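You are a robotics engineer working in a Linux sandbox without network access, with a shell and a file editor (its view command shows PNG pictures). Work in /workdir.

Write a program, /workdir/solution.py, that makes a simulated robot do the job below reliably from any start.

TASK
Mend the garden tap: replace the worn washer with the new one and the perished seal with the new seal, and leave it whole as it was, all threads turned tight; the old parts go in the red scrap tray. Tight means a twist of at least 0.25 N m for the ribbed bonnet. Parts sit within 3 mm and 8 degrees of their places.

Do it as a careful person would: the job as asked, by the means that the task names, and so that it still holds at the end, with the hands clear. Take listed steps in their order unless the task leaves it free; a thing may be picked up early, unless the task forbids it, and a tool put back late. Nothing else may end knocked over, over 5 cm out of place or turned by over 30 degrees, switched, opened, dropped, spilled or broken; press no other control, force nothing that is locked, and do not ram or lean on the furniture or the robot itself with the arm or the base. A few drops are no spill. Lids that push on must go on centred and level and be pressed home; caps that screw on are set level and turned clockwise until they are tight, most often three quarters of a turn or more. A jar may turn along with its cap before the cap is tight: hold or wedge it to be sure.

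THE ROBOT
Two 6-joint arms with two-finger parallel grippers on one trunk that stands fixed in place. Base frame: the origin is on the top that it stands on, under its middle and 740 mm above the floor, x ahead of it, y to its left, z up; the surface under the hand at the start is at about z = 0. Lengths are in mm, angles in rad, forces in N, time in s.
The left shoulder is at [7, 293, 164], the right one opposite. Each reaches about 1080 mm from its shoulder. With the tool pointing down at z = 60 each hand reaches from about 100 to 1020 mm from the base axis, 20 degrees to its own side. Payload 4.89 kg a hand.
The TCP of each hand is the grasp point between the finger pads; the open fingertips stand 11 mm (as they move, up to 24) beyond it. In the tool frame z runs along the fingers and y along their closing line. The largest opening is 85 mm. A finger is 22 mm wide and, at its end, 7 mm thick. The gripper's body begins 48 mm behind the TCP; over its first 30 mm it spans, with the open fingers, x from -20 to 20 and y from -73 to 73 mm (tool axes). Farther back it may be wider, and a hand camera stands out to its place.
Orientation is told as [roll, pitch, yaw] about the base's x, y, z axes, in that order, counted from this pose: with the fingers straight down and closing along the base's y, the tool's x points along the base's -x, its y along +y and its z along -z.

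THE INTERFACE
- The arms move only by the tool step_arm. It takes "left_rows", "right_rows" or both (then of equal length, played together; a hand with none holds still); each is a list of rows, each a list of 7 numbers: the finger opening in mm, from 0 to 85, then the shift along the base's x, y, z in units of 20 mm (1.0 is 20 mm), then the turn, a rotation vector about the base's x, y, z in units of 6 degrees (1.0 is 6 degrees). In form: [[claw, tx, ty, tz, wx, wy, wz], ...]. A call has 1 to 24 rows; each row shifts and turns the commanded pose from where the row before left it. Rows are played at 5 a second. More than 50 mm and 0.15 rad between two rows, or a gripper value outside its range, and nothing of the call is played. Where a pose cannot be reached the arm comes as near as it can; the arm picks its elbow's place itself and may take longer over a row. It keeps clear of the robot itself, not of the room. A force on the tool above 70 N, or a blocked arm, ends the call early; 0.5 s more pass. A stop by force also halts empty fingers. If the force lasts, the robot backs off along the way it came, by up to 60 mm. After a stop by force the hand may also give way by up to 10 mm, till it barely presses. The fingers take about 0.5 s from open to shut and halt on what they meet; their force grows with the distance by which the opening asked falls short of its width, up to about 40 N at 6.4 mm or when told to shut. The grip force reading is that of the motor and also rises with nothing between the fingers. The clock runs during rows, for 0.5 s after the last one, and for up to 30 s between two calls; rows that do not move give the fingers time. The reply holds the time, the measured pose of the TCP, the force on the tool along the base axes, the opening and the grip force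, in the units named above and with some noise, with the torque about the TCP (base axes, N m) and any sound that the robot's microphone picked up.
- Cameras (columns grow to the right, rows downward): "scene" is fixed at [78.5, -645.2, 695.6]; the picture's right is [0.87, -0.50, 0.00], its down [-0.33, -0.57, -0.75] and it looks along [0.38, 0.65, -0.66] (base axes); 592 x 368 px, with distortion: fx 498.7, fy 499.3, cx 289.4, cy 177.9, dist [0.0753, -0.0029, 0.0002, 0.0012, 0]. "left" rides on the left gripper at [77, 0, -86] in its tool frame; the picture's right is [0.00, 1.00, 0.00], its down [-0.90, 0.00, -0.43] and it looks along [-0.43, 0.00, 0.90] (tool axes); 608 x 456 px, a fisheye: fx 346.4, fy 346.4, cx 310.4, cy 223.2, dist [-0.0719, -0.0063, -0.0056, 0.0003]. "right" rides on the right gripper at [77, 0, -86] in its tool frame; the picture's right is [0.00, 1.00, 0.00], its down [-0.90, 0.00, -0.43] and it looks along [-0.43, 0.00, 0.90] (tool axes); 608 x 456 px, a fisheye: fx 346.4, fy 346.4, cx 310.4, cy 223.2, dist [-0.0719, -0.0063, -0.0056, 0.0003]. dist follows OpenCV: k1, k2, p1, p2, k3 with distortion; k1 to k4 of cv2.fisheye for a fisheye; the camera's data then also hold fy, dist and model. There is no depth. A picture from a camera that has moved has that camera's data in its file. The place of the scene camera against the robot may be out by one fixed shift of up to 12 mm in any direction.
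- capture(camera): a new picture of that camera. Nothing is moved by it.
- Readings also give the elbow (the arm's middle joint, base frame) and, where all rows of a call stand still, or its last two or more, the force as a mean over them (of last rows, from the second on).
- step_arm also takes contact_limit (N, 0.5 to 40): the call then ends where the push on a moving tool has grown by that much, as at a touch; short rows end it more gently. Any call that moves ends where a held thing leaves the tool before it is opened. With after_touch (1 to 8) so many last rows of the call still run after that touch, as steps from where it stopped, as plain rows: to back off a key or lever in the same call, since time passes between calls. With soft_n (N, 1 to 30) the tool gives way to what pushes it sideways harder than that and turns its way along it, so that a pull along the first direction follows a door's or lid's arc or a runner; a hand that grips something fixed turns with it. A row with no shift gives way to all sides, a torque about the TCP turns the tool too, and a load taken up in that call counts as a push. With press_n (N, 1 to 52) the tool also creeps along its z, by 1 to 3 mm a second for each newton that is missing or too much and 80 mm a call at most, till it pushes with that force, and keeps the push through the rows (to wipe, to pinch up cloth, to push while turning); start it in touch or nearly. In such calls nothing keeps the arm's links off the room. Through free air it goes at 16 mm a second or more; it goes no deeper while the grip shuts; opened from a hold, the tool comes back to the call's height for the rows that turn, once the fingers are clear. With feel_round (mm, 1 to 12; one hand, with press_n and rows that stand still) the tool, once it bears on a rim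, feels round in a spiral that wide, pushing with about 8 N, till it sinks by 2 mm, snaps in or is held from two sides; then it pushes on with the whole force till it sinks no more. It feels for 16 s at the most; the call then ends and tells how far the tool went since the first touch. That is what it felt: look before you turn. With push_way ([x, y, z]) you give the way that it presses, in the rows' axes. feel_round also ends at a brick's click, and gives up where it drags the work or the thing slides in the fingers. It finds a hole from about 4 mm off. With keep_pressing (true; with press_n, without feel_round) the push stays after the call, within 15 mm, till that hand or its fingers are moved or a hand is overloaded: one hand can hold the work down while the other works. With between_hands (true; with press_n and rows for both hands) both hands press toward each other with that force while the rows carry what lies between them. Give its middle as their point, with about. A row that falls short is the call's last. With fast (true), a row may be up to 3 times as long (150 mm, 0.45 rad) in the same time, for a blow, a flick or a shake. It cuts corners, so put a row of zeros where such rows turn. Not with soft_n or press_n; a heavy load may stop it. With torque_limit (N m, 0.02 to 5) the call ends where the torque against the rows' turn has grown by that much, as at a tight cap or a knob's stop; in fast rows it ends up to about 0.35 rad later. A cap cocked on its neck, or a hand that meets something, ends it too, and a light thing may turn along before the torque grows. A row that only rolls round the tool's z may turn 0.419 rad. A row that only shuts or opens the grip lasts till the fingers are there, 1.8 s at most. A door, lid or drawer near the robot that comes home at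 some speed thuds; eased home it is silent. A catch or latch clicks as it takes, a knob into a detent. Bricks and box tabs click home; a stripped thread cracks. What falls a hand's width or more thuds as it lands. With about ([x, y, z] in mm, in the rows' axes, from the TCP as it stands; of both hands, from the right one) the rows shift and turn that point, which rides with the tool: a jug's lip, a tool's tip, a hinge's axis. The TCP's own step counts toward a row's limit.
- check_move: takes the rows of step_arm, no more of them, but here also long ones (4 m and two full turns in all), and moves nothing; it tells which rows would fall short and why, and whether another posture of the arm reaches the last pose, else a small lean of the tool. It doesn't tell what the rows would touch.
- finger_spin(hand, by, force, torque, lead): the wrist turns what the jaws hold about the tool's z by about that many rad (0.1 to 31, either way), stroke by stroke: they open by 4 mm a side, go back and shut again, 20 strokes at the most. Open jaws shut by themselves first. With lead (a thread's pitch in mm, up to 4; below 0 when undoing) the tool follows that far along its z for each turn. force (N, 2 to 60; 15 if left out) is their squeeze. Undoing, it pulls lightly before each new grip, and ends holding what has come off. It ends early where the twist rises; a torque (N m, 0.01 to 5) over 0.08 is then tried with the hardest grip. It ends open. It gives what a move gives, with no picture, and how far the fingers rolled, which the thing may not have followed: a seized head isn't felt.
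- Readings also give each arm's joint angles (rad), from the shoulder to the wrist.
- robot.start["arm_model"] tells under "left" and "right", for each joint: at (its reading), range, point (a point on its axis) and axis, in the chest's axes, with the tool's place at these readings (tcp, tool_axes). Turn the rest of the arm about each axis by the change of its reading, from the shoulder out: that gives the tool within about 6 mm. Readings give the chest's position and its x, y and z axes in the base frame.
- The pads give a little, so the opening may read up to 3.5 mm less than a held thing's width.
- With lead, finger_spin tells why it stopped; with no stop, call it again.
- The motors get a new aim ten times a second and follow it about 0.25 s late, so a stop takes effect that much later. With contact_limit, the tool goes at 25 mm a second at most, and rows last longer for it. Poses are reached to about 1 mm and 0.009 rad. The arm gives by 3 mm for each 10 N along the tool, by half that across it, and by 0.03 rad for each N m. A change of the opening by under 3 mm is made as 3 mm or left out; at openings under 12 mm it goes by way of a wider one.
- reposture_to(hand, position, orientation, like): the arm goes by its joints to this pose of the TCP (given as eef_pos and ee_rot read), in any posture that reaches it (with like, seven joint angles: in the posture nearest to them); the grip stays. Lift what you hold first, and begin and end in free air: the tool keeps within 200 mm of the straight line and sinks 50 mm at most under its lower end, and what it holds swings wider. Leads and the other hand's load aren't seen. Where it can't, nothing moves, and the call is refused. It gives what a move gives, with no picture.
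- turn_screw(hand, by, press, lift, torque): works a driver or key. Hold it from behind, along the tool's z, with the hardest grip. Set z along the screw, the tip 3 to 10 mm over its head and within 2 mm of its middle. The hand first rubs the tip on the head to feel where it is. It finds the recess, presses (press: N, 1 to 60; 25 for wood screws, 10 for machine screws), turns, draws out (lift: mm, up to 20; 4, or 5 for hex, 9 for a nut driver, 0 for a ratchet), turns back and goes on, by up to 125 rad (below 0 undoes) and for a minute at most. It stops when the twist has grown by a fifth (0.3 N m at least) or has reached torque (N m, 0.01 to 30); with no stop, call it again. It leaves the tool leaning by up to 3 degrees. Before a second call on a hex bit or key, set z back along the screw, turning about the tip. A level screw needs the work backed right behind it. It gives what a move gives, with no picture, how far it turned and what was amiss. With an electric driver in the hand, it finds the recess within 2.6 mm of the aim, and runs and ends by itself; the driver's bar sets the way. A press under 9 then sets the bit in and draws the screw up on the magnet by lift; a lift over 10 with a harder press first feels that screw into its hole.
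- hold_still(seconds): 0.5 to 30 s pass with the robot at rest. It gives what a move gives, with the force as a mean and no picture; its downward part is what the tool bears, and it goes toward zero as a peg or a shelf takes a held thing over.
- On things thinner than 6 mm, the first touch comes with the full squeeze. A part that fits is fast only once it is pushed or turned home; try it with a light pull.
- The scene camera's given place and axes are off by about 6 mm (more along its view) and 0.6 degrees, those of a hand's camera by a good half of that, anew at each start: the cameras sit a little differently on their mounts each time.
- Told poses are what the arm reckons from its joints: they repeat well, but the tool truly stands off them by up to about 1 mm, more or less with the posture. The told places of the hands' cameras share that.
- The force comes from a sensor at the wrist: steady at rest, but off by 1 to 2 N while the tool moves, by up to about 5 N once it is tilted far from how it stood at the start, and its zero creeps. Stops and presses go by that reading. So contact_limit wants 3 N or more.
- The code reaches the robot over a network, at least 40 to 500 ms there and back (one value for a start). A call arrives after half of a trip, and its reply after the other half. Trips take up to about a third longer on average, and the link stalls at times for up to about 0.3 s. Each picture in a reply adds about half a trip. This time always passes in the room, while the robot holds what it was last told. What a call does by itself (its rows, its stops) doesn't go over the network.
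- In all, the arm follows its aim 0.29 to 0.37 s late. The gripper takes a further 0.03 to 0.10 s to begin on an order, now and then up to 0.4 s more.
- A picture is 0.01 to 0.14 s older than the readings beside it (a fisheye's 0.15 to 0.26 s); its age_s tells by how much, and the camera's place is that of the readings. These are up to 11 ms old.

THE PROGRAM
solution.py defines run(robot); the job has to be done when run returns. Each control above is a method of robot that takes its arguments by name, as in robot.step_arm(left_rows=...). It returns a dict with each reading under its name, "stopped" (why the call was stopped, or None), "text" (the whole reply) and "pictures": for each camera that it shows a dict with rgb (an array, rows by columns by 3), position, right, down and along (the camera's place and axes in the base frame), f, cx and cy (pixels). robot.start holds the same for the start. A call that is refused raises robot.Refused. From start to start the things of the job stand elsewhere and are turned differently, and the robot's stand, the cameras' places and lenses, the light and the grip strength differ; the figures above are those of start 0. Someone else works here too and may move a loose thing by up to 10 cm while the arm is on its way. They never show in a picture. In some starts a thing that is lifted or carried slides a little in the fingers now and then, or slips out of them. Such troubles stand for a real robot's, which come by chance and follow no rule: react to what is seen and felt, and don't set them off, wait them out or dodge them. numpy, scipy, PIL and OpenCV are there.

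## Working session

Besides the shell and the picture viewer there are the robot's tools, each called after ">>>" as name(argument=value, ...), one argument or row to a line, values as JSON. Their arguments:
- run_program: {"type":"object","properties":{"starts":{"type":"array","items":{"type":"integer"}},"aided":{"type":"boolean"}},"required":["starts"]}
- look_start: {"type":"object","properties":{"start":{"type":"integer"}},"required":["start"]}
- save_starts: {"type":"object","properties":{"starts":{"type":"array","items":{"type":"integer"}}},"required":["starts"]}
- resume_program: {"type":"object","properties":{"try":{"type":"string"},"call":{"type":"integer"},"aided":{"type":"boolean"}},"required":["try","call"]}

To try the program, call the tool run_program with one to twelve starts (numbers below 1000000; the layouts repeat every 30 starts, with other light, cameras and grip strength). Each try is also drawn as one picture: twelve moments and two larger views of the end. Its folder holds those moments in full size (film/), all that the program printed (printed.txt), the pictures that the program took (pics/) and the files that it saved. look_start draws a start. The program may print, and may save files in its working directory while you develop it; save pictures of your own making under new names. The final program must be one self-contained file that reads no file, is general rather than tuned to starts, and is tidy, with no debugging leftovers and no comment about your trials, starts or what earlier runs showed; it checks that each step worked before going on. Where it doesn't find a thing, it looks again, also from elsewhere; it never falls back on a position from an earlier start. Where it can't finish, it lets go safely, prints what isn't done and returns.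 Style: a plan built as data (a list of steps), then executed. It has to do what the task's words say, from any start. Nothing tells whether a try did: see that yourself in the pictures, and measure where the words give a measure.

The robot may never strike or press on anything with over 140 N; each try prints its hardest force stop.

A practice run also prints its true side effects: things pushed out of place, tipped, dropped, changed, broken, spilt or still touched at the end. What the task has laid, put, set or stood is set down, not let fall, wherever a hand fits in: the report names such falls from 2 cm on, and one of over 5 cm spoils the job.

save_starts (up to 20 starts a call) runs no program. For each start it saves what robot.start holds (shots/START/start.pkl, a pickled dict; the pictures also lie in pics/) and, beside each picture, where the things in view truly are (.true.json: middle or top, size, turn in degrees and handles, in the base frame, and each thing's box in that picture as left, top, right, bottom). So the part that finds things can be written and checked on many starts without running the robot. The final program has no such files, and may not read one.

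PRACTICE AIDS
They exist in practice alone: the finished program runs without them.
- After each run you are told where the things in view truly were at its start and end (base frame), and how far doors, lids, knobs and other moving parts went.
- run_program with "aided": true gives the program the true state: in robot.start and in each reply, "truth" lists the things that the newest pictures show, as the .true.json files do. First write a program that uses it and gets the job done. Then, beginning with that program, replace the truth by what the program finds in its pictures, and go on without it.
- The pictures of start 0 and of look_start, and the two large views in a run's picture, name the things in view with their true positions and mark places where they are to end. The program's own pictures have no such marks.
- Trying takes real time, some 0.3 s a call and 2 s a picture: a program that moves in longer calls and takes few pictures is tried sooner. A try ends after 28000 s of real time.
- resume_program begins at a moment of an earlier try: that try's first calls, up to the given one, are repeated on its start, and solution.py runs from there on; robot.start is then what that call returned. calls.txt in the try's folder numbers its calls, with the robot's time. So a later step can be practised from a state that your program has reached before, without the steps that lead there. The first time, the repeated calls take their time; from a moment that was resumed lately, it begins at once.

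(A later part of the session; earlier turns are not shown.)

```bash
cd /workdir && cat src/e_repair.py
```

```text
# ------------------------------------------------------------------------------------- repair

class Repair(Handling):
    """The steps of the job. Each looks at how things stand first, so it can be run again."""

    def stow_left_arm(self):
        left = Hand(self.robot, "left")
        left.move(at_height(left.aim, max(left.aim[2], 480.0)))
        left.move(pose((500, 300, 600), 0.0))
        left.move(pose((530, 290, 780), 0.0, tipped(-AHEAD, 1.4)))
        if left.point[2] < 600:
            raise Trouble("the left arm is still in the way")

    def standing(self, views, shape, z):
        """Where the views agree that a shape stands at height z, clear of the tall things; or None."""
        fits = [fit for view in views for fit in candidates(view, shape, z)]
        return agreed([fit for fit in fits if sample(self.room, fit.foot)[0] > 0], 6)

    def survey(self):
        """Finds the tap, learns how the camera sits by looking at it from all sides, and finds the rest."""
        wheel, washer, seal = (self.parts[name] for name in ("handwheel", "new washer", "new seal"))
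        views, foot = [], None
        for view in self.views_from(VANTAGES + MORE_VANTAGES):
            views.append(view)
            if len(views) >= len(VANTAGES):
                foot = agreed([fit for seen in views for fit in candidates(seen, WHEEL, wheel.seat)], 16)
                if foot is not None:
                    break
        if foot is None:
            raise Trouble("the tap is not to be seen")
        for height, yaw in [(300, 0.0), (205, 0.0), (205, -1.57), (205, 1.57), (205, 3.14), (300, 3.14)]:
            self.go(pose(at(foot, height), yaw))
            views.append(self.look())
        for blurs in [(7.0, 3.0, 1.2), (1.2,)]:
            fits = [Fit([view], WHEEL, foot, blurs=blurs) for view in views]
            fits = [fit for fit in fits if fit.merit > 0.85 and fit.seen > 0.85]
            if len(fits) < 5:
                raise Trouble("the handwheel does not show clearly")
            self.mount, self.tap = calibrate(fits, self.mount)
            foot = at(self.tap, wheel.seat)
            for view in views:
                view.remount(self.mount)
        for part in filter(self.on_tap, self.parts.values()):
            part.foot = at(self.tap, part.seat)
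        self.heading = board_heading(views, at(self.tap, BOARD_TOP), BOARD_ENDS, BOARD_HALF_WIDTH)
        self.home = wrap(self.heading - np.pi / 2, np.pi)
        self.across = self.home - np.pi / 2
        self.chart(views)
        more = self.views_from(MORE_VANTAGES)
        while views[-1] is not None:
            trays = list(filter(None, map(tray_in, views)))
            feet = [self.standing(views, washer.shape, 0.0), self.standing(views, seal.shape, BOBBIN_SEAT)]
            if trays and all(foot is not None for foot in feet):
                (self.tray, self.tray_way), (washer.foot, seal.foot), self.bobbin = trays[-1], feet, feet[1]
                return
            views.append(next(more, None))
        raise Trouble("the tray, the new washer or the new seal is not to be seen")

    # -- stripping the tap

    def take_off(self, name):
        """Pulls a part straight up off the tap and stands it on the bench."""
        part = self.parts[name]
        if part.place == "lost" and not self.on_tap(part):
            self.search(part)
        if part.place != "bench":
            self.fetch(part)
            self.put_aside()

    def stroke(self):
        """The two ends of the longest turn that the wrist can make on the bonnet."""
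        bonnet = self.parts["bonnet"]
        middle, point = self.mid_yaw(self.tap), at(self.tap, bonnet.seat + bonnet.grip)
        for low, high in [(-2.65, 2.55), (0.0, 2.55), (-2.65, -1.3), (1.0, 2.55)]:
            ends = [pose(point, middle + angle) for angle in np.linspace(low, high, 12)]
            if self.hand.reaches(*self.route(ends[0]), *ends[1:]):
                return middle + low, middle + high
        raise Trouble("the wrist has no room to turn the bonnet")

    def unscrew_bonnet(self):
        """Turns the bonnet stroke by stroke, with a light pull, until it comes up freely."""
        bonnet, hand = self.parts["bonnet"], self.hand
        if bonnet.place != "tap":
            self.take_off("bonnet")
            return
        low, high = self.stroke()
        if not self.grasp_in_tap(bonnet, low):
            raise Trouble("the bonnet could not be gripped")
        start = hand.aim[2]
        for turned in np.arange(high - low, 50.0, high - low):
            idle = hand.force[2]
            hand.lift(1.5)
            hand.roll(high - low, LEAD * (high - low), rest=2)
            if turned > 15 and hand.force[2] > idle - 3.5:
                hand.lift(4.0, rest=2)
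                if hand.force[2] > idle - 6.0:
                    break
            hand.grip(bonnet.opening - 6, rows=1)
            hand.move(pose(at(self.tap, start + LEAD * min(turned, 30.0)), hand.aim[3]))
            hand.roll(low - hand.aim[3])
            hand.grip(0.0, rows=1)
        self.draw_out()
        self.put_aside()

    def scrap_worn_washer(self):
        washer = self.parts["worn washer"]
        if washer.place == "lost" and not self.on_tap(washer):
            self.search(washer)
        if washer.place != "tray":
            self.fetch(washer)
            self.put_in_tray(30.0)
        if washer.place != "tray":
            raise Trouble("the worn washer is not in the tray")

    # -- seals: they can only be held by their wall, so one side must first stand proud of the post they are on

    def sides(self):
        """Three yaws for looking at the neck; one that has the red tray behind it comes last."""
        yaws = [self.home, self.across, self.home + np.pi / 2]
        return sorted(yaws, key=lambda yaw: apart(self.tap + 60 * unit(yaw), self.tray) < 75)

    def on_neck(self, seal):
        """Looks whether the seal is round the neck, and notes how; one that is caught beside it is taken down."""
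        views = []
        self.rise()
        self.hand.opening = 46.0
        for yaw in sorted(self.sides()[:2], key=lambda yaw: abs(yaw - self.hand.aim[3])):
            self.go(pose(at(self.tap, 165.0), yaw))
            views.append(self.look())
        guesses = [(seal.foot, seal.axis), (at(self.tap, SEAL_SEAT), UP), (at(self.tap, NECK_RIM + 2), UP)]
        guesses += [(at(self.tap, 97.0), tipped(unit(angle), 0.4)) for angle in np.arange(4) * np.pi / 2]
        fits, neck = [], NECK.pieces(self.tap, UP, None)
        for foot, axis in guesses:
            fits.append(Fit(views, seal.shape, foot, axis, (*LEVEL, UP), LEVEL, neck, blurs=(5.0, 2.5, 1.5)))
            if fits[-1].merit > 0.95:
                break
        fit = max(fits, key=lambda fit: fit.merit)
        seal.foot, seal.axis, seal.place = fit.foot, fit.axis, "tap"
        if fit.merit > 0.85 and 9 <= apart(fit.foot, self.tap) < 40 and 70 < fit.foot[2] < 115:
            self.winkle_out(seal)
        elif fit.merit < 0.7 or apart(fit.foot, self.tap) >= 9:
            self.lose(seal, self.tap)
        return seal.place == "tap"

    def yaw_along(self, axis):
        """The yaw nearest to `across` whose fingers close at right angles to the way an axis leans."""
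        yaw = self.across + wrap(bearing(axis) - self.across, np.pi) * (tilt_of(axis) > 0.1)
        return yaw + np.pi * (yaw < self.mid_yaw(self.tap) - 2.7)

    def level_seal(self, seal):
        """Takes a slanting seal from outside, levels it round the neck and lets it down on its seat."""
        def holding(centre, slant, clearance=16.0):
            axis = leaning(lean_of(seal.axis) * (slant - upright)).apply(UP)
            return pose(centre + clearance * axis, self.yaw_along(seal.axis), axis)

        hand = self.hand
        for upright in (0.0, 0.5, 1.0):
            if hand.reaches(holding(seal.foot, 1.0, 55.0), holding(seal.foot - 3 * UP, 1.0)):
                break
        self.go(holding(seal.foot, 1.0, 55.0))
        self.align(holding(seal.foot, 1.0))
        hand.grip(33.0, rows=3)
        poses = [holding(at(self.tap + (seal.foot - self.tap) * slant ** 2, seal.foot[2] + 3 - 2 * slant), slant)
                 for slant in np.linspace(1, 0, 7)]
        hand.play(poses + poses[-1:])
        hand.touches(at_height(hand.aim, 109.5), limit=5.0)
        hand.grip(44.0)
        hand.lift(40.0, step=15.0)

    def press_seal(self, yaw):
        """Presses a seal on to its seat with the fingertips; gives the TCP's height there."""
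        self.hand.opening = 31.0
        self.align(pose(at(self.tap, 130.0), yaw))
        self.descend(at_height(self.hand.aim, 110.0), limit=8.0, slow=20.0)
        return self.hand.point[2]

    def raise_old_seal(self):
        """Lifts the seal from outside with the fingertips and leaves it aslant on the neck's rim."""
        seal, hand, over = self.parts["old seal"], self.hand, pose(at(self.tap, 0.0), self.across)
        level = np.clip(self.press_seal(self.across) - 114.9, -1.0, 1.0)
        hand.opening = 46.0
        hand.move(at_height(over, 120.0), rest=1)
        self.align(at_height(over, 109.8 + level))
        hand.grip(33.0, rows=3)
        centre, low, hang = at(self.tap, 100.5 + level), unit(self.heading), 19.8
        hand.move(at_height(hand.aim, centre[2] + hang), step=3.0)
        centre = at(hand.aim, centre[2])
        slants = [(OFF_NECK * share ** 2, tipped(low, 0.44 * share)) for share in np.linspace(0, 1, 7)[1:]]
        hand.play([pose(centre + aside * low + hang * axis, self.across, axis) for aside, axis in slants])
        hand.lift(-1.5, rest=1)
        hand.grip(44.0)
        hand.lift(30.0)
        seal.foot, seal.axis, seal.place = at(self.tap + 2.5 * low, seal.loose), tipped(low, 0.5), "lost"

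    def pinch_old_seal(self):
        """Leans the hand, feels for the rim with a corner of a fingertip and nips the seal's raised side over it."""
        seal, hand, low, side = self.parts["old seal"], self.hand, unit(self.heading), unit(self.home)
        axis, edge = tipped(side, 0.44), tipped(side, 0.44 + np.pi / 2)
        corner = at(self.tap - NIP * low + 2.2 * side, NECK_RIM)
        goal = pose(corner - 11 * edge + fingertip(44.0) * axis, self.home, axis)
        self.align(shifted(goal, 14 * UP))
        if not self.descend(shifted(goal, -5 * UP), slow=10.0):
            return
        hand.move(shifted(hand.aim, (fingertip(5.0) - fingertip(44.0)) * axis + 0.4 * UP), rest=1)
        if self.grasp(seal):
            self.held_foot, self.held_axis = hand.turn.inv().apply([at(self.tap + 3 * low, NECK_RIM) - hand.point, UP])
            hand.move(shifted(hand.aim, 6 * UP + low), step=3.0)
            hand.move(shifted(hand.aim, 20 * UP + low), step=7.0)
            self.check_hold()

    def scrap_old_seal(self):
        seal = self.parts["old seal"]
        for _ in range(8):
            if seal.place == "lost" and not (self.on_tap(seal) and self.on_neck(seal)):
                self.locate(seal)
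            if seal.place == "tray":
                return
            if seal.place == "bench":
                self.take_by_wall(seal)
            else:
                if seal.foot[2] > SEAL_SEAT + 4.5:
                    self.level_seal(seal)
                self.raise_old_seal()
                self.pinch_old_seal()
            if self.held:
                self.put_in_tray(-24.0)
        raise Trouble("the old seal is not in the tray")

    def find_new_seal(self):
        """Notes how the new seal lies; gives the direction of the bobbin's plate if it is still on that, or None."""
        seal = self.parts["new seal"]
        views = self.locate(seal)
        if not self.on_bobbin(seal):
            return None
        self.bobbin = at(seal.foot, BOBBIN_SEAT)
        return board_heading(views, at(seal.foot, BOBBIN_PLATE), (-30, 30), 30)

    def raise_new_seal(self):
        """Leaves the new seal aslant on its bobbin; the worn washer stands in it meanwhile, so it cannot fly off."""
        seal, washer, hand = self.parts["new seal"], self.parts["worn washer"], self.hand
        if washer.place != "bench" or apart(washer.foot, self.bobbin) > 6:
            self.fetch(washer)
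        flats = self.find_new_seal()
        if flats is None:
            self.recover()
            return
        if self.held:
            self.set_down(self.over(at(self.bobbin, BOBBIN_TOP)), "bench")
        lean, hand.opening = self.lean_at(self.bobbin), 46.0
        goal = self.choose([(5 * abs(yaw) + 4000 * sideways(lean, yaw), pose(self.bobbin + 17 * lean, yaw, lean))
                            for yaw in self.yaws(self.bobbin, flats, FLAT)], seal)
        hand.opening = seal.opening
        highs = [unit(goal[3] + turn + skew) for turn in (0, np.pi) for skew in (-FLAT / 2, FLAT / 2)]
        walls = [(3 * abs(yaw) - 5000 * lean @ high, pose(self.bobbin + 11 * high + 25 * lean, yaw, lean))
                 for high in highs for yaw in self.yaws(self.bobbin, bearing(high) + np.pi / 2, np.pi)]
        wall = self.choose(walls, seal)
        high, hand.opening = unit(bearing(wall[:3] - 25 * lean - self.bobbin)), 46.0
        self.align(shifted(goal, 45 * UP))
        if self.descend(goal, limit=4.0, slow=2.0):
            raise Trouble("the fingers do not get down beside the new seal")
        hand.grip(33.0, rows=3)
        hand.lift(4.5, step=2.0)
        hand.move(shifted(hand.aim, -4 * high), step=2.0, rest=1)
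        hand.grip(44.0)
        hand.lift(45.0, step=15.0)

    def take_new_seal(self):
        seal = self.parts["new seal"]
        for _ in range(6):
            flats = self.find_new_seal()
            if flats is not None and tilt_of(seal.axis) < 0.07:
                self.raise_new_seal()
                self.scrap_worn_washer()
            elif self.take_by_wall(seal, flats or 0.0):
                return
        raise Trouble("the new seal could not be picked up")

    def hooking(self, yaw, height):
        """The pose that holds a seal over the neck, its far side low, and the direction of that side."""
        far = unit(yaw + np.pi / 2) * np.sign(self.held_foot[1])
        return self.carrying(at(self.tap + 2.5 * far, height), yaw, tipped(far, 0.35)), far

    def gauge_held_seal(self):
        """Notes how the seal sits in the fingers, turning until it shows clearly."""
        best, hand = 0.75, self.hand
        for yaw in self.sides():
            self.go(self.hooking(yaw, 130.0)[0])
            shifts = hand.turn.apply(LEVEL)
            fit = Fit([self.look()], self.held.shape, *self.in_hand(), shifts, LEVEL, blurs=(6.0, 3.0, 1.5))
            if fit.merit > best:
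                best = fit.merit
                self.held_foot, self.held_axis = hand.turn.inv().apply([fit.foot - hand.point, fit.axis])
            if best > 0.9:
                break

    def shakes_off(self, twist):
        """Lets go of a seal on the neck, twisting the fingers; if it stays wedged on one, it is held again."""
        seal, hand = self.held, self.hand
        if twist:
            hand.grip(13.0)
            hand.play([shifted(hand.aim, 0 * UP, twist * share) for share in (0.5, 1, 1, 0, -1, -1, 0)])
        self.release("tap", opening=13.0)
        hand.grip(0.0)
        if hand.width > 2.5:
            self.held, seal.place = seal, "hand"
        return self.held is None

    def hang_new_seal(self):
        """Hooks the seal's far side over the neck and lets go of it, so that it slants away from the arm's base."""
        seal, hand = self.parts["new seal"], self.hand
        if self.on_tap(seal) and self.on_neck(seal):
            return
        self.take_new_seal()
        self.gauge_held_seal()
        inwards = self.hooking(self.home, 112.0)[1] @ (self.tap - self.base) < 0
        goal, far = self.hooking(self.home + np.pi * inwards, 112.0)
        for twist in (0.0, 0.25, 0.35, 0.35):
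            self.align(goal)
            self.descend(shifted(goal, -16 * UP), slow=16.0)
            hand.move(shifted(hand.aim, -far), rest=1)
            if self.shakes_off(twist):
                break
        seal.foot, seal.axis = at(self.tap + far, seal.loose), tipped(far, 0.45)
        if self.held or not self.on_neck(seal):
            raise Trouble("the new seal is not on the neck")

    def seat_new_seal(self):
        """Lays the seal flat; the new washer's stem keeps it from flying off meanwhile."""
        seal, slack = self.parts["new seal"], 1.0
        for _ in range(8):
            if not self.on_neck(seal):
                self.take_off("new washer")
                self.hang_new_seal()
                self.drop_in("new washer")
            elif seal.foot[2] > SEAL_SEAT + 4.5:
                self.level_seal(seal)
            elif seal.foot[2] > SEAL_SEAT + 1.6 * slack or tilt_of(seal.axis) > 0.08 * slack:
                self.press_seal(self.home + wrap(bearing(seal.axis) + np.pi / 2 - self.home, np.pi))
                slack = min(slack + 0.3, 1.6)
            else:
                self.drop_in("new washer")
                return
        raise Trouble("the new seal does not lie flat on its seat")

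    # -- closing the tap

    def offer(self, yaw, rest, slack):
        """Lowers the held part into the tap until it rests with its foot at about this height."""
        entry = max(self.tap_top() + 6, rest + 20)
        for shift in [np.zeros(3)] + [1.3 * unit(angle) for angle in yaw + np.array([0, 2, 1, 3]) * np.pi / 2]:
            self.align(self.carrying(at(self.tap + shift, entry), yaw))
            met = self.descend(self.carrying(at(self.tap + shift, rest - 7), yaw), limit=4.0)
            height = self.in_hand()[0][2]
            if met and height < rest + slack:
                return
            entry = height + 5
        trouble = Trouble(f"the {self.held.name} does not go into its place")
        if height < self.tap_top() - 8:
            self.release("lost")
        raise trouble

    def as_it_was(self):
        """The yaw that turns the held part as it sat in the tap."""
        middle = self.mid_yaw(self.tap)
        return np.clip(middle + wrap(-self.held.twist - middle), middle - 2.9, middle + 2.9)

    def drop_in(self, name):
        part = self.parts[name]
        if part.place != "tap":
            self.fetch(part)
            self.offer(self.home if name == "new washer" else self.as_it_was(), part.seat, 2.5)
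            self.release("tap")

    def screw_on_bonnet(self):
        """Runs the bonnet down its thread stroke by stroke, then tightens it in small steps."""
        bonnet, hand = self.parts["bonnet"], self.hand
        low, high = self.stroke()
        seated = bonnet.seat + bonnet.grip
        if bonnet.place != "tap":
            self.fetch(bonnet)
            self.offer(high, bonnet.loose, 3.0)
            hand.lift(-1.0)
        elif not self.grasp_in_tap(bonnet, high):
            raise Trouble("the bonnet could not be gripped")
        for _ in range(int(45 / (high - low)) + 1):
            swing = 0.39 if hand.aim[2] > seated + 1.8 else 0.22
            if not hand.roll(low - hand.aim[3], LEAD * (low - hand.aim[3]), swing, rest=1, torque_limit=0.12):
                break
            hand.grip(bonnet.opening - 6, rows=1)
            hand.roll(high - low)
            hand.grip(0.0, rows=1)
        height = hand.point[2]
        hand.grip(bonnet.opening - 6, rows=1)
        hand.move(pose(at(self.tap, seated), hand.aim[3]))
        hand.roll(max(low + 1.5 - hand.aim[3], 0.01))
        hand.grip(0.0)
        twists = []
        while len(twists) < 25 and sum(twist > TIGHT for twist in twists) < 2:
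            hand.roll(-0.05)
            twists.append(hand.torque[2])
        self.release("tap")
        if max(twists) < TIGHT or height > seated + 2.5:
            raise Trouble("the bonnet is not down and tight")

    def push_home(self, force, lowest):
        """Pushes down in small steps, up to a force or a height; tells whether something snapped in."""
        hand = self.hand
        while "snap" not in hand.text and hand.force[2] < force and hand.aim[2] > lowest:
            hand.lift(-2.5, rest=1)
        snapped = "snap" in hand.text
        hand.move(at_height(hand.aim, hand.point[2]))
        return snapped

    def press_on_handwheel(self):
        """Pushes the handwheel on as it is held, and harder with the fingertips if that is not enough."""
        wheel = self.parts["handwheel"]
        if wheel.place != "tap":
            self.fetch(wheel)
            self.offer(self.as_it_was(), wheel.loose, 13.0)
            snapped = self.push_home(28.0, wheel.seat + wheel.grip - 14)
            self.release("tap")
            if snapped:
                return
        self.hand.opening = 10.0
        top = pose(at(self.tap, wheel.seat + WHEEL.height + fingertip(10.0)), self.across)
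        self.align(shifted(top, 18 * UP))
        self.descend(shifted(top, -4 * UP), limit=5.0)
        if not self.push_home(52.0, top[2] - 24):
            raise Trouble("the handwheel did not snap on")

    def stand_clear(self):
        self.rise()
        self.hand.opening = 85.0
        self.go(pose(at(self.tap, 260.0), self.home))

    def recover(self):
        """After a step went wrong: lifts the hand clear and stands anything held on the bench."""
        self.rise()
        if self.held:
            self.put_aside()

    def let_go(self):
        """The last resort: lowers anything still held until it touches, and opens the jaws there."""
        if self.held:
            self.descend(shifted(self.hand.aim, -(self.in_hand()[0][2] + 9) * UP))
            self.release("lost")
        self.rise()


# --------------------------------------------------------------------------------------- plan

TRIES = 6
PLAN = [
    ("move the left arm out of the way", Repair.stow_left_arm),
    ("find the tap, the tray and the new parts", Repair.survey),
    ("pull off the handwheel", Repair.take_off, "handwheel"),
    ("unscrew the bonnet", Repair.unscrew_bonnet),
    ("lift out the spindle", Repair.take_off, "spindle"),
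    ("take out the worn washer and ease the new seal up on its bobbin", Repair.raise_new_seal),
    ("put the worn washer in the scrap tray", Repair.scrap_worn_washer),
    ("put the perished seal in the scrap tray", Repair.scrap_old_seal),
    ("hang the new seal on the neck", Repair.hang_new_seal),
    ("put in the new washer", Repair.drop_in, "new washer"),
    ("lay the new seal on its seat", Repair.seat_new_seal),
    ("put the spindle back", Repair.drop_in, "spindle"),
    ("screw the bonnet on tight", Repair.screw_on_bonnet),
    ("press the handwheel on", Repair.press_on_handwheel),
    ("take the hand clear", Repair.stand_clear),
]


def attempt(action, *arguments):
    """Runs an action; gives what went wrong, or None."""
    try:
        action(*arguments)
    except Exception as trouble:
        return str(trouble) or type(trouble).__name__
    return None


def run(robot):
    repair = Repair(robot)
    for index, (title, action, *arguments) in enumerate(PLAN):
        for _ in range(TRIES):
            trouble = attempt(action, repair, *arguments)
            if trouble is None:
                break
            print(f"{title}: {trouble}")
            if attempt(repair.recover):
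                attempt(repair.let_go)
        else:
            print("Not done:", "; ".join(step[0] for step in PLAN[index:]))
            return
    print("The tap is mended.")
```

```bash
cd /workdir && sed -n 283,380p src/d_bench.py; cat src/c_parts.py; cat src/wrap.py; cat src/x8.py; cat src/x3.py
```

```text
        lean, views = self.lean_at(spot), []
        height = self.cruise() if self.held or apart(spot, self.tap) < 150 else 135.0
        point = at(spot, 0.0) + height * lean / lean[2]
        goals = np.array([pose(point, yaw, lean) for yaw in self.yaws(spot, every=np.pi / 3)])
        crowding = self.crowding(goals, part)
        goals = goals[crowding < crowding.min() + 150]
        for goal in goals[::len(goals) // 5 + 1][:3][::1 if self.hand.aim[3] < np.median(goals[:, 3]) else -1]:
            if self.hand.reaches(*self.route(goal)):
                self.go(goal)
                views.append(self.look())
        return views

    def on_bench(self, view, spot):
        """Whether something that shows at a spot is on the bench, and not on the leaflet or the robot."""
        if spot[0] < self.tap[0]:
            return sample(self.room, spot)[0] > 0 or np.mean(view.shows("bare", spot + 45 * ROUND)) > 0.6
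        sight = np.linspace(spot, view.origin, 30)
        return sample(self.room, sight[(sight[:, 2] < LEAFLET_TOP) & (sight[:, 0] >= self.tap[0])]).min() > 0

    def strays(self, view, part, perch=0.0):
        """The spots where a view shows something unaccounted for, of the part's colour and about its size."""
        size, spots = np.hypot(2 * part.shape.radius, 0.7 * part.shape.height), []
        for outline in view.blobs(part.shape.colour, self.clutter(part)):
            middle, radius = cv2.minEnclosingCircle(np.float32(view.on_level(outline, perch + 12)[:, :2]))
            touching = isinstance(part.shape, Lathe) and 1.7 * size < 2 * radius < 3.2 * size
            middle = view.on_level(thickest(outline), perch + 12) if touching else middle
            fits = touching or 0.5 * size < 2 * radius < 1.7 * size
            if fits and apart(middle, view.origin) < 450 and self.on_bench(view, at(middle, 0.0)):
                spots.append(at(middle, 0.0))
        return spots

    def recognise(self, views, part, spot, perch=0.0):
        """The fit of a part that rests near a spot, on the bench or caught at about the height perch, or None."""
        shape, hidden = part.shape, self.clutter(part)
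        strays = filter(None, (self.strays(view, part, perch) for view in views))
        near = [min(spots, key=lambda stray: apart(stray, spot)) for spots in strays]
        near = [stray for stray in near if apart(stray, spot) < 45]
        if not views or not near and isinstance(shape, Lathe):
            return None
        spot = np.median(near or [spot], axis=0)
        guesses = shape.guesses(views, spot, perch or self.floor_at(spot))
        fits = [Fit(views, shape, foot, axis, LEVEL, (UP,), hidden, blurs=(4.0,)) for foot, axis in guesses]
        fit = max(fits, key=lambda fit: fit.overlap)
        if isinstance(shape, Ring) or perch or fit.overlap < 0.7:
            fit = Fit(views, shape, fit.foot, fit.axis, (*LEVEL, UP), (*LEVEL, UP), hidden, blurs=(5.0, 3.0, 1.5))
        else:
            fit = Fit(views, shape, fit.foot, fit.axis, LEVEL, (UP,), hidden, blurs=(2.0, 1.2))
        if isinstance(shape, Ring) and self.floor_at(spot) == BOARD_TOP:   # seen from one side only, it may seem aslant
            flat = Fit(views, shape, at(fit.foot, BOARD_TOP + shape.cord), hidden=hidden, blurs=(5.0, 2.5, 1.5))
            fit = flat if flat.overlap > fit.overlap - 0.15 else fit
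        plain = fit.merit > 0.72 and fit.overlap > 0.55
        partial = fit.alone > 0.92 and fit.seen > 0.5 and fit.overlap > 0.3
        if perch:
            return fit if plain and 60 < fit.middle[2] < 170 and 12 < apart(fit.middle, self.tap) < 45 else None
        return fit if (plain or partial) and -4 < fit.middle[2] < 45 else None

    def study(self, part, spot):
        """Looks at a spot from several sides; if the part is there, notes how it lies and gives the views."""
        views, shape = self.views_round(spot, part), part.shape
        perches = (0.0, NECK_RIM, NECK_RIM + 23) if isinstance(shape, Lathe) and apart(spot, self.tap) < 48 else (0.0,)
        fit = next(filter(None, (self.recognise(views, part, spot, perch) for perch in perches)), None)
        if fit is None:
            return []
        part.foot, part.axis = fit.foot, fit.axis
        if shape is WHEEL and abs(fit.axis[2]) > 0.9:
            top = fit.middle + shape.height / 2 * UP
            part.axis = -UP if np.mean([view.shows_bore(top) for view in views]) > 0.4 else UP
            part.foot = fit.middle - shape.height / 2 * part.axis
        extent = shape.pieces(part.foot, part.axis, at(part.foot, OVERHEAD))
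        part.place = "tray" if within(extent, self.tray, self.tray_way, (67, 47)) else "bench"
        return views

    def search(self, part, *earlier):
        """Finds a part that may have been dropped or moved: where it was last or earlier, then from further off."""
        part.place, tried = "lost", [part.foot, *(spot for spot in earlier if apart(spot, part.foot) > 25)]
        views = next(filter(None, (self.study(part, spot) for spot in tried)), [])
        near = part.foot + max(0.0, 290 - apart(part.foot, self.base)) * unit(bearing(part.foot - self.base))
        for view in () if views else self.views_from([(near, 0.0)] + VANTAGES + MORE_VANTAGES):
            for spot in sorted(self.strays(view, part), key=lambda spot: apart(spot, tried[0]))[:3]:
                if all(apart(spot, other) > 25 for other in tried):
                    tried.append(spot)
                    views = self.study(part, spot)
                    if views:
                        return views
        if not views:
            self.lose(part, self.tap)
            raise Trouble(f"the {part.name} is not to be seen")
        return views

    def sight(self, part):
        """Whether the part shows upright about where it should; notes exactly where."""
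        fit = Fit([self.look()], part.shape, part.foot, blurs=(5.0, 2.5, 1.2))
        if fit.score > 0.8 and fit.alone > 0.7 and fit.seen > 0.5 and apart(fit.foot, part.foot) < 12:
            part.foot = fit.foot
        else:
            part.place = "lost"
        return part.place != "lost"



# -------------------------------------------------------------------------------------- parts

TRAY_RIM, TRAY_FLOOR = 22.0, 4.0
BOBBIN_PLATE, BOBBIN_SEAT, BOBBIN_TOP = 8.0, 21.0, 22.0
BOARD_ENDS, BOARD_HALF_WIDTH, BOARD_TOP = (-76.0, 132.0), 40.0, 10.0
SEAL_SEAT, NECK_RIM = 90.0, 102.0
LEAD = 2.0 / (2 * np.pi)   # the bonnet's travel for each rad
TIGHT = 0.42               # the twist (N m) that the bonnet is tightened to
FLAT = np.pi / 6           # the angle between two flats of the bobbin
OFF_NECK = 4.2             # how far the old seal is drawn aside as it is tipped on the neck
NIP = 11.8                 # how far from the tap's axis it is then nipped
NECK = Lathe("brass", [(14, NECK_RIM - 4), (14, NECK_RIM), (4.5, NECK_RIM), (4.5, NECK_RIM + 20)])
BODY = Lathe("brass", [(19, 48), (19, 88), (14, 88), (14, NECK_RIM)])
WHEEL = Lathe("blue", [(8, 0), (20.3, 7.5), (20.3, 20), (17.5, 22.5)], (0.0, np.pi / 2, np.pi))
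BONNET = Lathe("brass", [(17, 0), (18.3, 3), (18.3, 14), (17.5, 16), (13, 24), (13, 37)], (0.0, np.pi / 2, 1.87, np.pi))
SPINDLE = Lathe("brass", [(9.5, 0), (10, 1), (10, 8), (6.5, 8), (6.5, 43), (6, 43), (6, 60.5)], (0.0, 1.66))
WASHER = [(9.5, 3), (9.5, 7), (4, 7), (4, 33)], (0.0, 1.78)


@dataclass(eq=False)
class Part:
    """A loose part of the tap: how it is held, and where it is."""

    name: str
    shape: object
    grip: float          # the TCP's height over its foot when it is held upright
    waist: float         # where along its axis it is gripped when it has toppled
    width: float         # the jaws' opening on it
    opening: float       # the jaws' opening round it
    seat: float          # its foot's height in the whole tap
    loose: float         # its foot's height when it merely lies in the tap
    place: str = "tap"   # or "hand", "bench", "tray", "lost"
    twist: float = 0.0   # how far it has been turned since it sat in the tap

    def __post_init__(self):
        self.foot, self.axis = self.seat * UP, UP

    @property
    def toppled(self):
        return isinstance(self.shape, Lathe) and tilt_of(self.axis) > 0.3


def tap_parts():
    parts = [Part("handwheel", WHEEL, 22.7, 18, 40.5, 60, 140.5, 142.0),
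             Part("bonnet", BONNET, 24.6, 16, 38.0, 56, 92.4, 99.9),
             Part("spindle", SPINDLE, 55.5, 32, 12.5, 32, 94.5, 94.5),
             Part("worn washer", Lathe("green", *WASHER), 44.5, 24, 7.9, 24, 88.0, 88.0),
             Part("new washer", Lathe("brass", *WASHER), 44.5, 24, 7.9, 24, 88.0, 88.0, "bench"),
             Part("old seal", Ring("dull"), 26.0, 0, 6.2, 18, SEAL_SEAT, 98.0),
             Part("new seal", Ring("red"), 26.0, 0, 6.2, 18, SEAL_SEAT, 98.0, "bench")]
    return {part.name: part for part in parts}


# ---------------------------------------------------------------- development wrapper
import pickle, traceback, builtins, functools
np.set_printoptions(suppress=True, precision=2, linewidth=220)
_LOG = open('log.txt', 'a', buffering=1)
def P(*a): builtins.print(*a, file=_LOG)
class Proxy:
    def __init__(s, r):
        s.r = r; s.start = r.start; s.Refused = r.Refused; s.n = 0; s.calls = 0; s.truth = None; s.last = r.start
    def __getattr__(s, name):
        def call(**k):
            s.calls += 1
            if s.calls > globals().get('MAXCALLS', 1000): raise SystemExit
            d = getattr(s.r, name)(**k)
            if name == 'check_move':
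                P(f'  #{s.calls} check', d['text'][:150].replace('\n', ' ')); return d
            if name == 'capture':
                s.n += 1; p = d['pictures'][k['camera']]; p['id'] = s.n
                rec = {'pic': p, 'mount': None, 'truth': d.get('truth'), 'pos': s.last['right_eef_pos'], 'rot': s.last['right_ee_rot'], 'width': s.last['right_width']}
                pickle.dump(rec, open(f'p{s.n:03d}.pkl', 'wb')); s.truth = d.get('truth')
                T = [(t['name'].split()[-1][:7] if 'seal' not in t['name'] and 'washer' not in t['name'] else t['name'][:3] + t['name'].split()[-1][:4], [int(v) for v in t['centre']], t['tilt']) for t in (d.get('truth') or []) if 'centre' in t and not any(w in t['name'] for w in ('leaflet', 'oil', 'dish'))]
                P(f'  #{s.calls} PIC {s.n}', ' '.join(f'{a}{b}{"/" + str(c) if c else ""}'.replace(' ', '') for a, b, c in T)); return d
            s.last = d
            side = 'left' if 'left_rows' in k else 'right'
            ex = [l[:110] for l in d['text'].split('\n') if l and not l.startswith(('left_', 'right_', 'time', 'chest', 'head')) and 'allow a turn' not in l and 'so far' not in l]
            o = {a: b for a, b in k.items() if not a.endswith('_rows')}
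            P(f'  #{s.calls} {name[:4]}{len(k.get(side + "_rows", []))} t{d["time"]:.0f}', d[side + '_eef_pos'], d[side + '_ee_rot'], 'F', d[side + '_wrist_force'], 'Tz', d[side + '_torque'][2], 'w', d[side + '_width'], o or '', ex or '')
            return d
        return call
def _short(v):
    if isinstance(v, (str, int, bool, type(None))): return v
    if isinstance(v, (float, np.floating)): return round(float(v), 2)
    if isinstance(v, np.ndarray): return np.round(v, 2).tolist() if v.size < 10 else 'arr'
    if isinstance(v, (tuple, list)): return [_short(x) for x in v[:8]]
    if hasattr(v, 'name'): return v.name
    if hasattr(v, 'score'): return ('FIT', _short(v.foot), _short(v.axis), _short(np.degrees(v.tilt)), _short(v.score), _short(v.alone), _short(v.seen))
    return type(v).__name__
_STEPS = [s[1].__name__ for s in globals().get('PLAN', [])]
def _save(job, name):
    st = {k: v for k, v in vars(job).items() if k not in ('robot', 'hand')}
    st['parts'] = {n: {k: v for k, v in vars(p).items() if k != 'shape'} for n, p in job.parts.items()}
    st['held'] = job.held.name if job.held else None
    st['aim'] = job.hand.aim; st['opening'] = job.hand.opening
    for k in ('free', 'room'): st[k] = None if st[k] is None else np.float16(st[k])
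    pickle.dump(st, open(f'state{job.robot.calls:03d}.pkl', 'wb')); P('STATE after', name, 'call', job.robot.calls)
def _restore(job, path):
    st = pickle.load(open(path, 'rb'))
    for n, d in st.pop('parts').items():
        vars(job.parts[n]).update({k: d[k] for k in ('foot', 'axis', 'twist', 'place')})
        if d['place'] == 'tap' and n != 'new seal': job.parts[n].foot = at(st['tap'], job.parts[n].seat)
    job.hand.aim = st.pop('aim'); job.hand.opening = st.pop('opening'); h = st.pop('held'); job.held = job.parts[h] if h else None
    for k in ('free', 'room'): st[k] = np.float64(st[k])
    if st['room'].min() >= 0: st['room'] = st['room'] - CELL * ndimage.distance_transform_edt(st['room'] == 0)
    st.setdefault('balked', []); vars(job).update(st)
def _trace(cls, names):
    for n in names:
        f = getattr(cls, n)
        def g(self, *a, _f=f, _n=n, **k):
            P('>', _n, _short(a) if _n != 'choose' else '', {x: _short(y) for x, y in k.items()} or '')
            try: r = _f(self, *a, **k)
            except Exception as e:
                P('<!', _n, repr(e), '' if isinstance(e, Trouble) else traceback.format_exc()); raise
            if r is not None: P('<', _n, _short(r))
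            if _n == 'survey': P('SURVEY', self.mount[:3], np.degrees(self.mount[3:]), self.tap, self.heading, self.tray, self.bobbin, self.parts['new washer'].foot)
            if _n in ('sight', 'study', 'on_neck'): P('   AT', a[0].name, a[0].place, a[0].foot + a[0].axis * a[0].shape.height / 2, 'tilt', round(np.degrees(tilt_of(a[0].axis))), 'way', round(np.degrees(bearing(a[0].axis))), getattr(Fit, 'last', ''))
            if _n == 'gauge_held_seal': P('   HELD', self.in_hand(), Fit.last)
            if _n in _STEPS: _save(self, _n)
            return r
        setattr(cls, n, g)
if 'Bench' in globals():
    for c in (Bench, Handling, Repair):
        if c: _trace(c, [n for n, f in vars(c).items() if callable(f) and not n.startswith('_') and n not in globals().get('QUIET', ('look','rise','mid_yaw','lean_at','obstacles','yaws','tap_top','cruise','route','go','align','descend','on_bench','floor_at','in_hand','carrying','check_hold','astride','views_from','as_it_was','chart','on_tap','backdrops','clutter','crowding','on_bench','strays','aslant','views_round','yaw_along','free_spots','gaps','ways_down','balks','hooking','lose','on_bobbin','standing','sides','feel_down'))])
    PLAN = [(t, getattr(Repair, a.__name__), *r) for t, a, *r in PLAN]
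_fi = Fit.__init__
def _fi2(self, *a, **k):
    _fi(self, *a, **k); Fit.last = f'[sc {self.score:.2f} al {self.alone:.2f} seen {self.seen:.2f} ov {self.overlap:.2f}]'
Fit.__init__ = _fi2
_run = globals().get('dev_run') or run
def run(robot):
    try: _run(Proxy(robot))
    except SystemExit: builtins.print('CUT: too many calls')
    except Exception:
        P(traceback.format_exc()); builtins.print(traceback.format_exc()[-600:])

import os, random
_run0 = run
class Dropper:
    def __init__(s, r):
        s.r = r; s.start = r.start; s.Refused = r.Refused; s.job = None; s.left = None; s.part = None; s.count = 0
        s.rnd = random.Random(int(os.getcwd().split('start')[-1]))
        s.todo = {n: s.rnd.choice([1, 2] if n != 'new washer' else [1]) for n in s.rnd.sample(['bonnet', 'spindle', 'handwheel', 'new washer'], 3)}
    def __getattr__(s, name):
        if name != 'step_arm': return getattr(s.r, name)
        def call(**k):
            job = s.job; rows = k.get('right_rows')
            if not job or not rows: return s.r.step_arm(**k)
            if job.held is not s.part:
                s.part = job.held; s.left = None
                if s.part and s.part.name in s.todo:
                    s.todo[s.part.name] -= 1
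                    if s.todo[s.part.name] == 0: s.left = s.rnd.randint(2, 14); s.z0 = job.hand.aim[2]; s.up = False
            if s.left is not None and 'contact_limit' not in k:
                z = job.hand.aim[2]
                for i, r in enumerate(rows):
                    z += 20 * r[3]; s.up = s.up or z > s.z0 + 17
                    s.left -= s.up
                    if s.left <= 0:
                        cut = [list(q) for q in rows[:i + 3]] + [[0] * 7] * 2
                        cut = cut[:i] + [[s.part.opening] + q[1:] for q in cut[i:]]
                        d = dict(s.r.step_arm(right_rows=cut[-24:] if len(cut) <= 24 else cut[:24])); s.left = None
                        P('DROP', s.part.name, d['right_eef_pos'])
                        d['stopped'] = 'left'; d['text'] += ' the held thing left the tool'
                        return d
            return s.r.step_arm(**k)
        return call
_init0 = Bench.__init__
def _init1(self, robot): _init0(self, robot); robot.job = self
Bench.__init__ = _init1
def dev_run(robot): _run0(Dropper(robot))

def dev_run(robot):
    s = int(os.getcwd().split('start')[-1]); run_, call, name, first, last = CASES[s]
    job = Repair.__new__(Repair); job.robot = robot; job.hand = Hand(robot, 'right'); job.parts = tap_parts()
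    aim = job.hand.aim.copy()
    _restore(job, f'/workdir/runs/{run_}_start{s}/state{call:03d}.pkl')
    aim[3] = job.hand.aim[3] + wrap(aim[3] - job.hand.aim[3]); job.hand.aim = aim; job.held = None; job.balked = []
    job.base = at(robot.start["arm_model"]["right"]["point"][0], 0.0) if "arm_model" in robot.start else job.base
    if name: job.lose(job.parts[name], job.hand.point)
    for title, action, *arguments in PLAN[first:last]:
        for _ in range(TRIES):
            trouble = attempt(action, job, *arguments)
            if trouble is None: break
            print(title, trouble)
            if attempt(job.recover): attempt(job.let_go)
import os
CASES = {393: ('072', 324, 'old seal', 7, 8)}
MAXCALLS = 130
```

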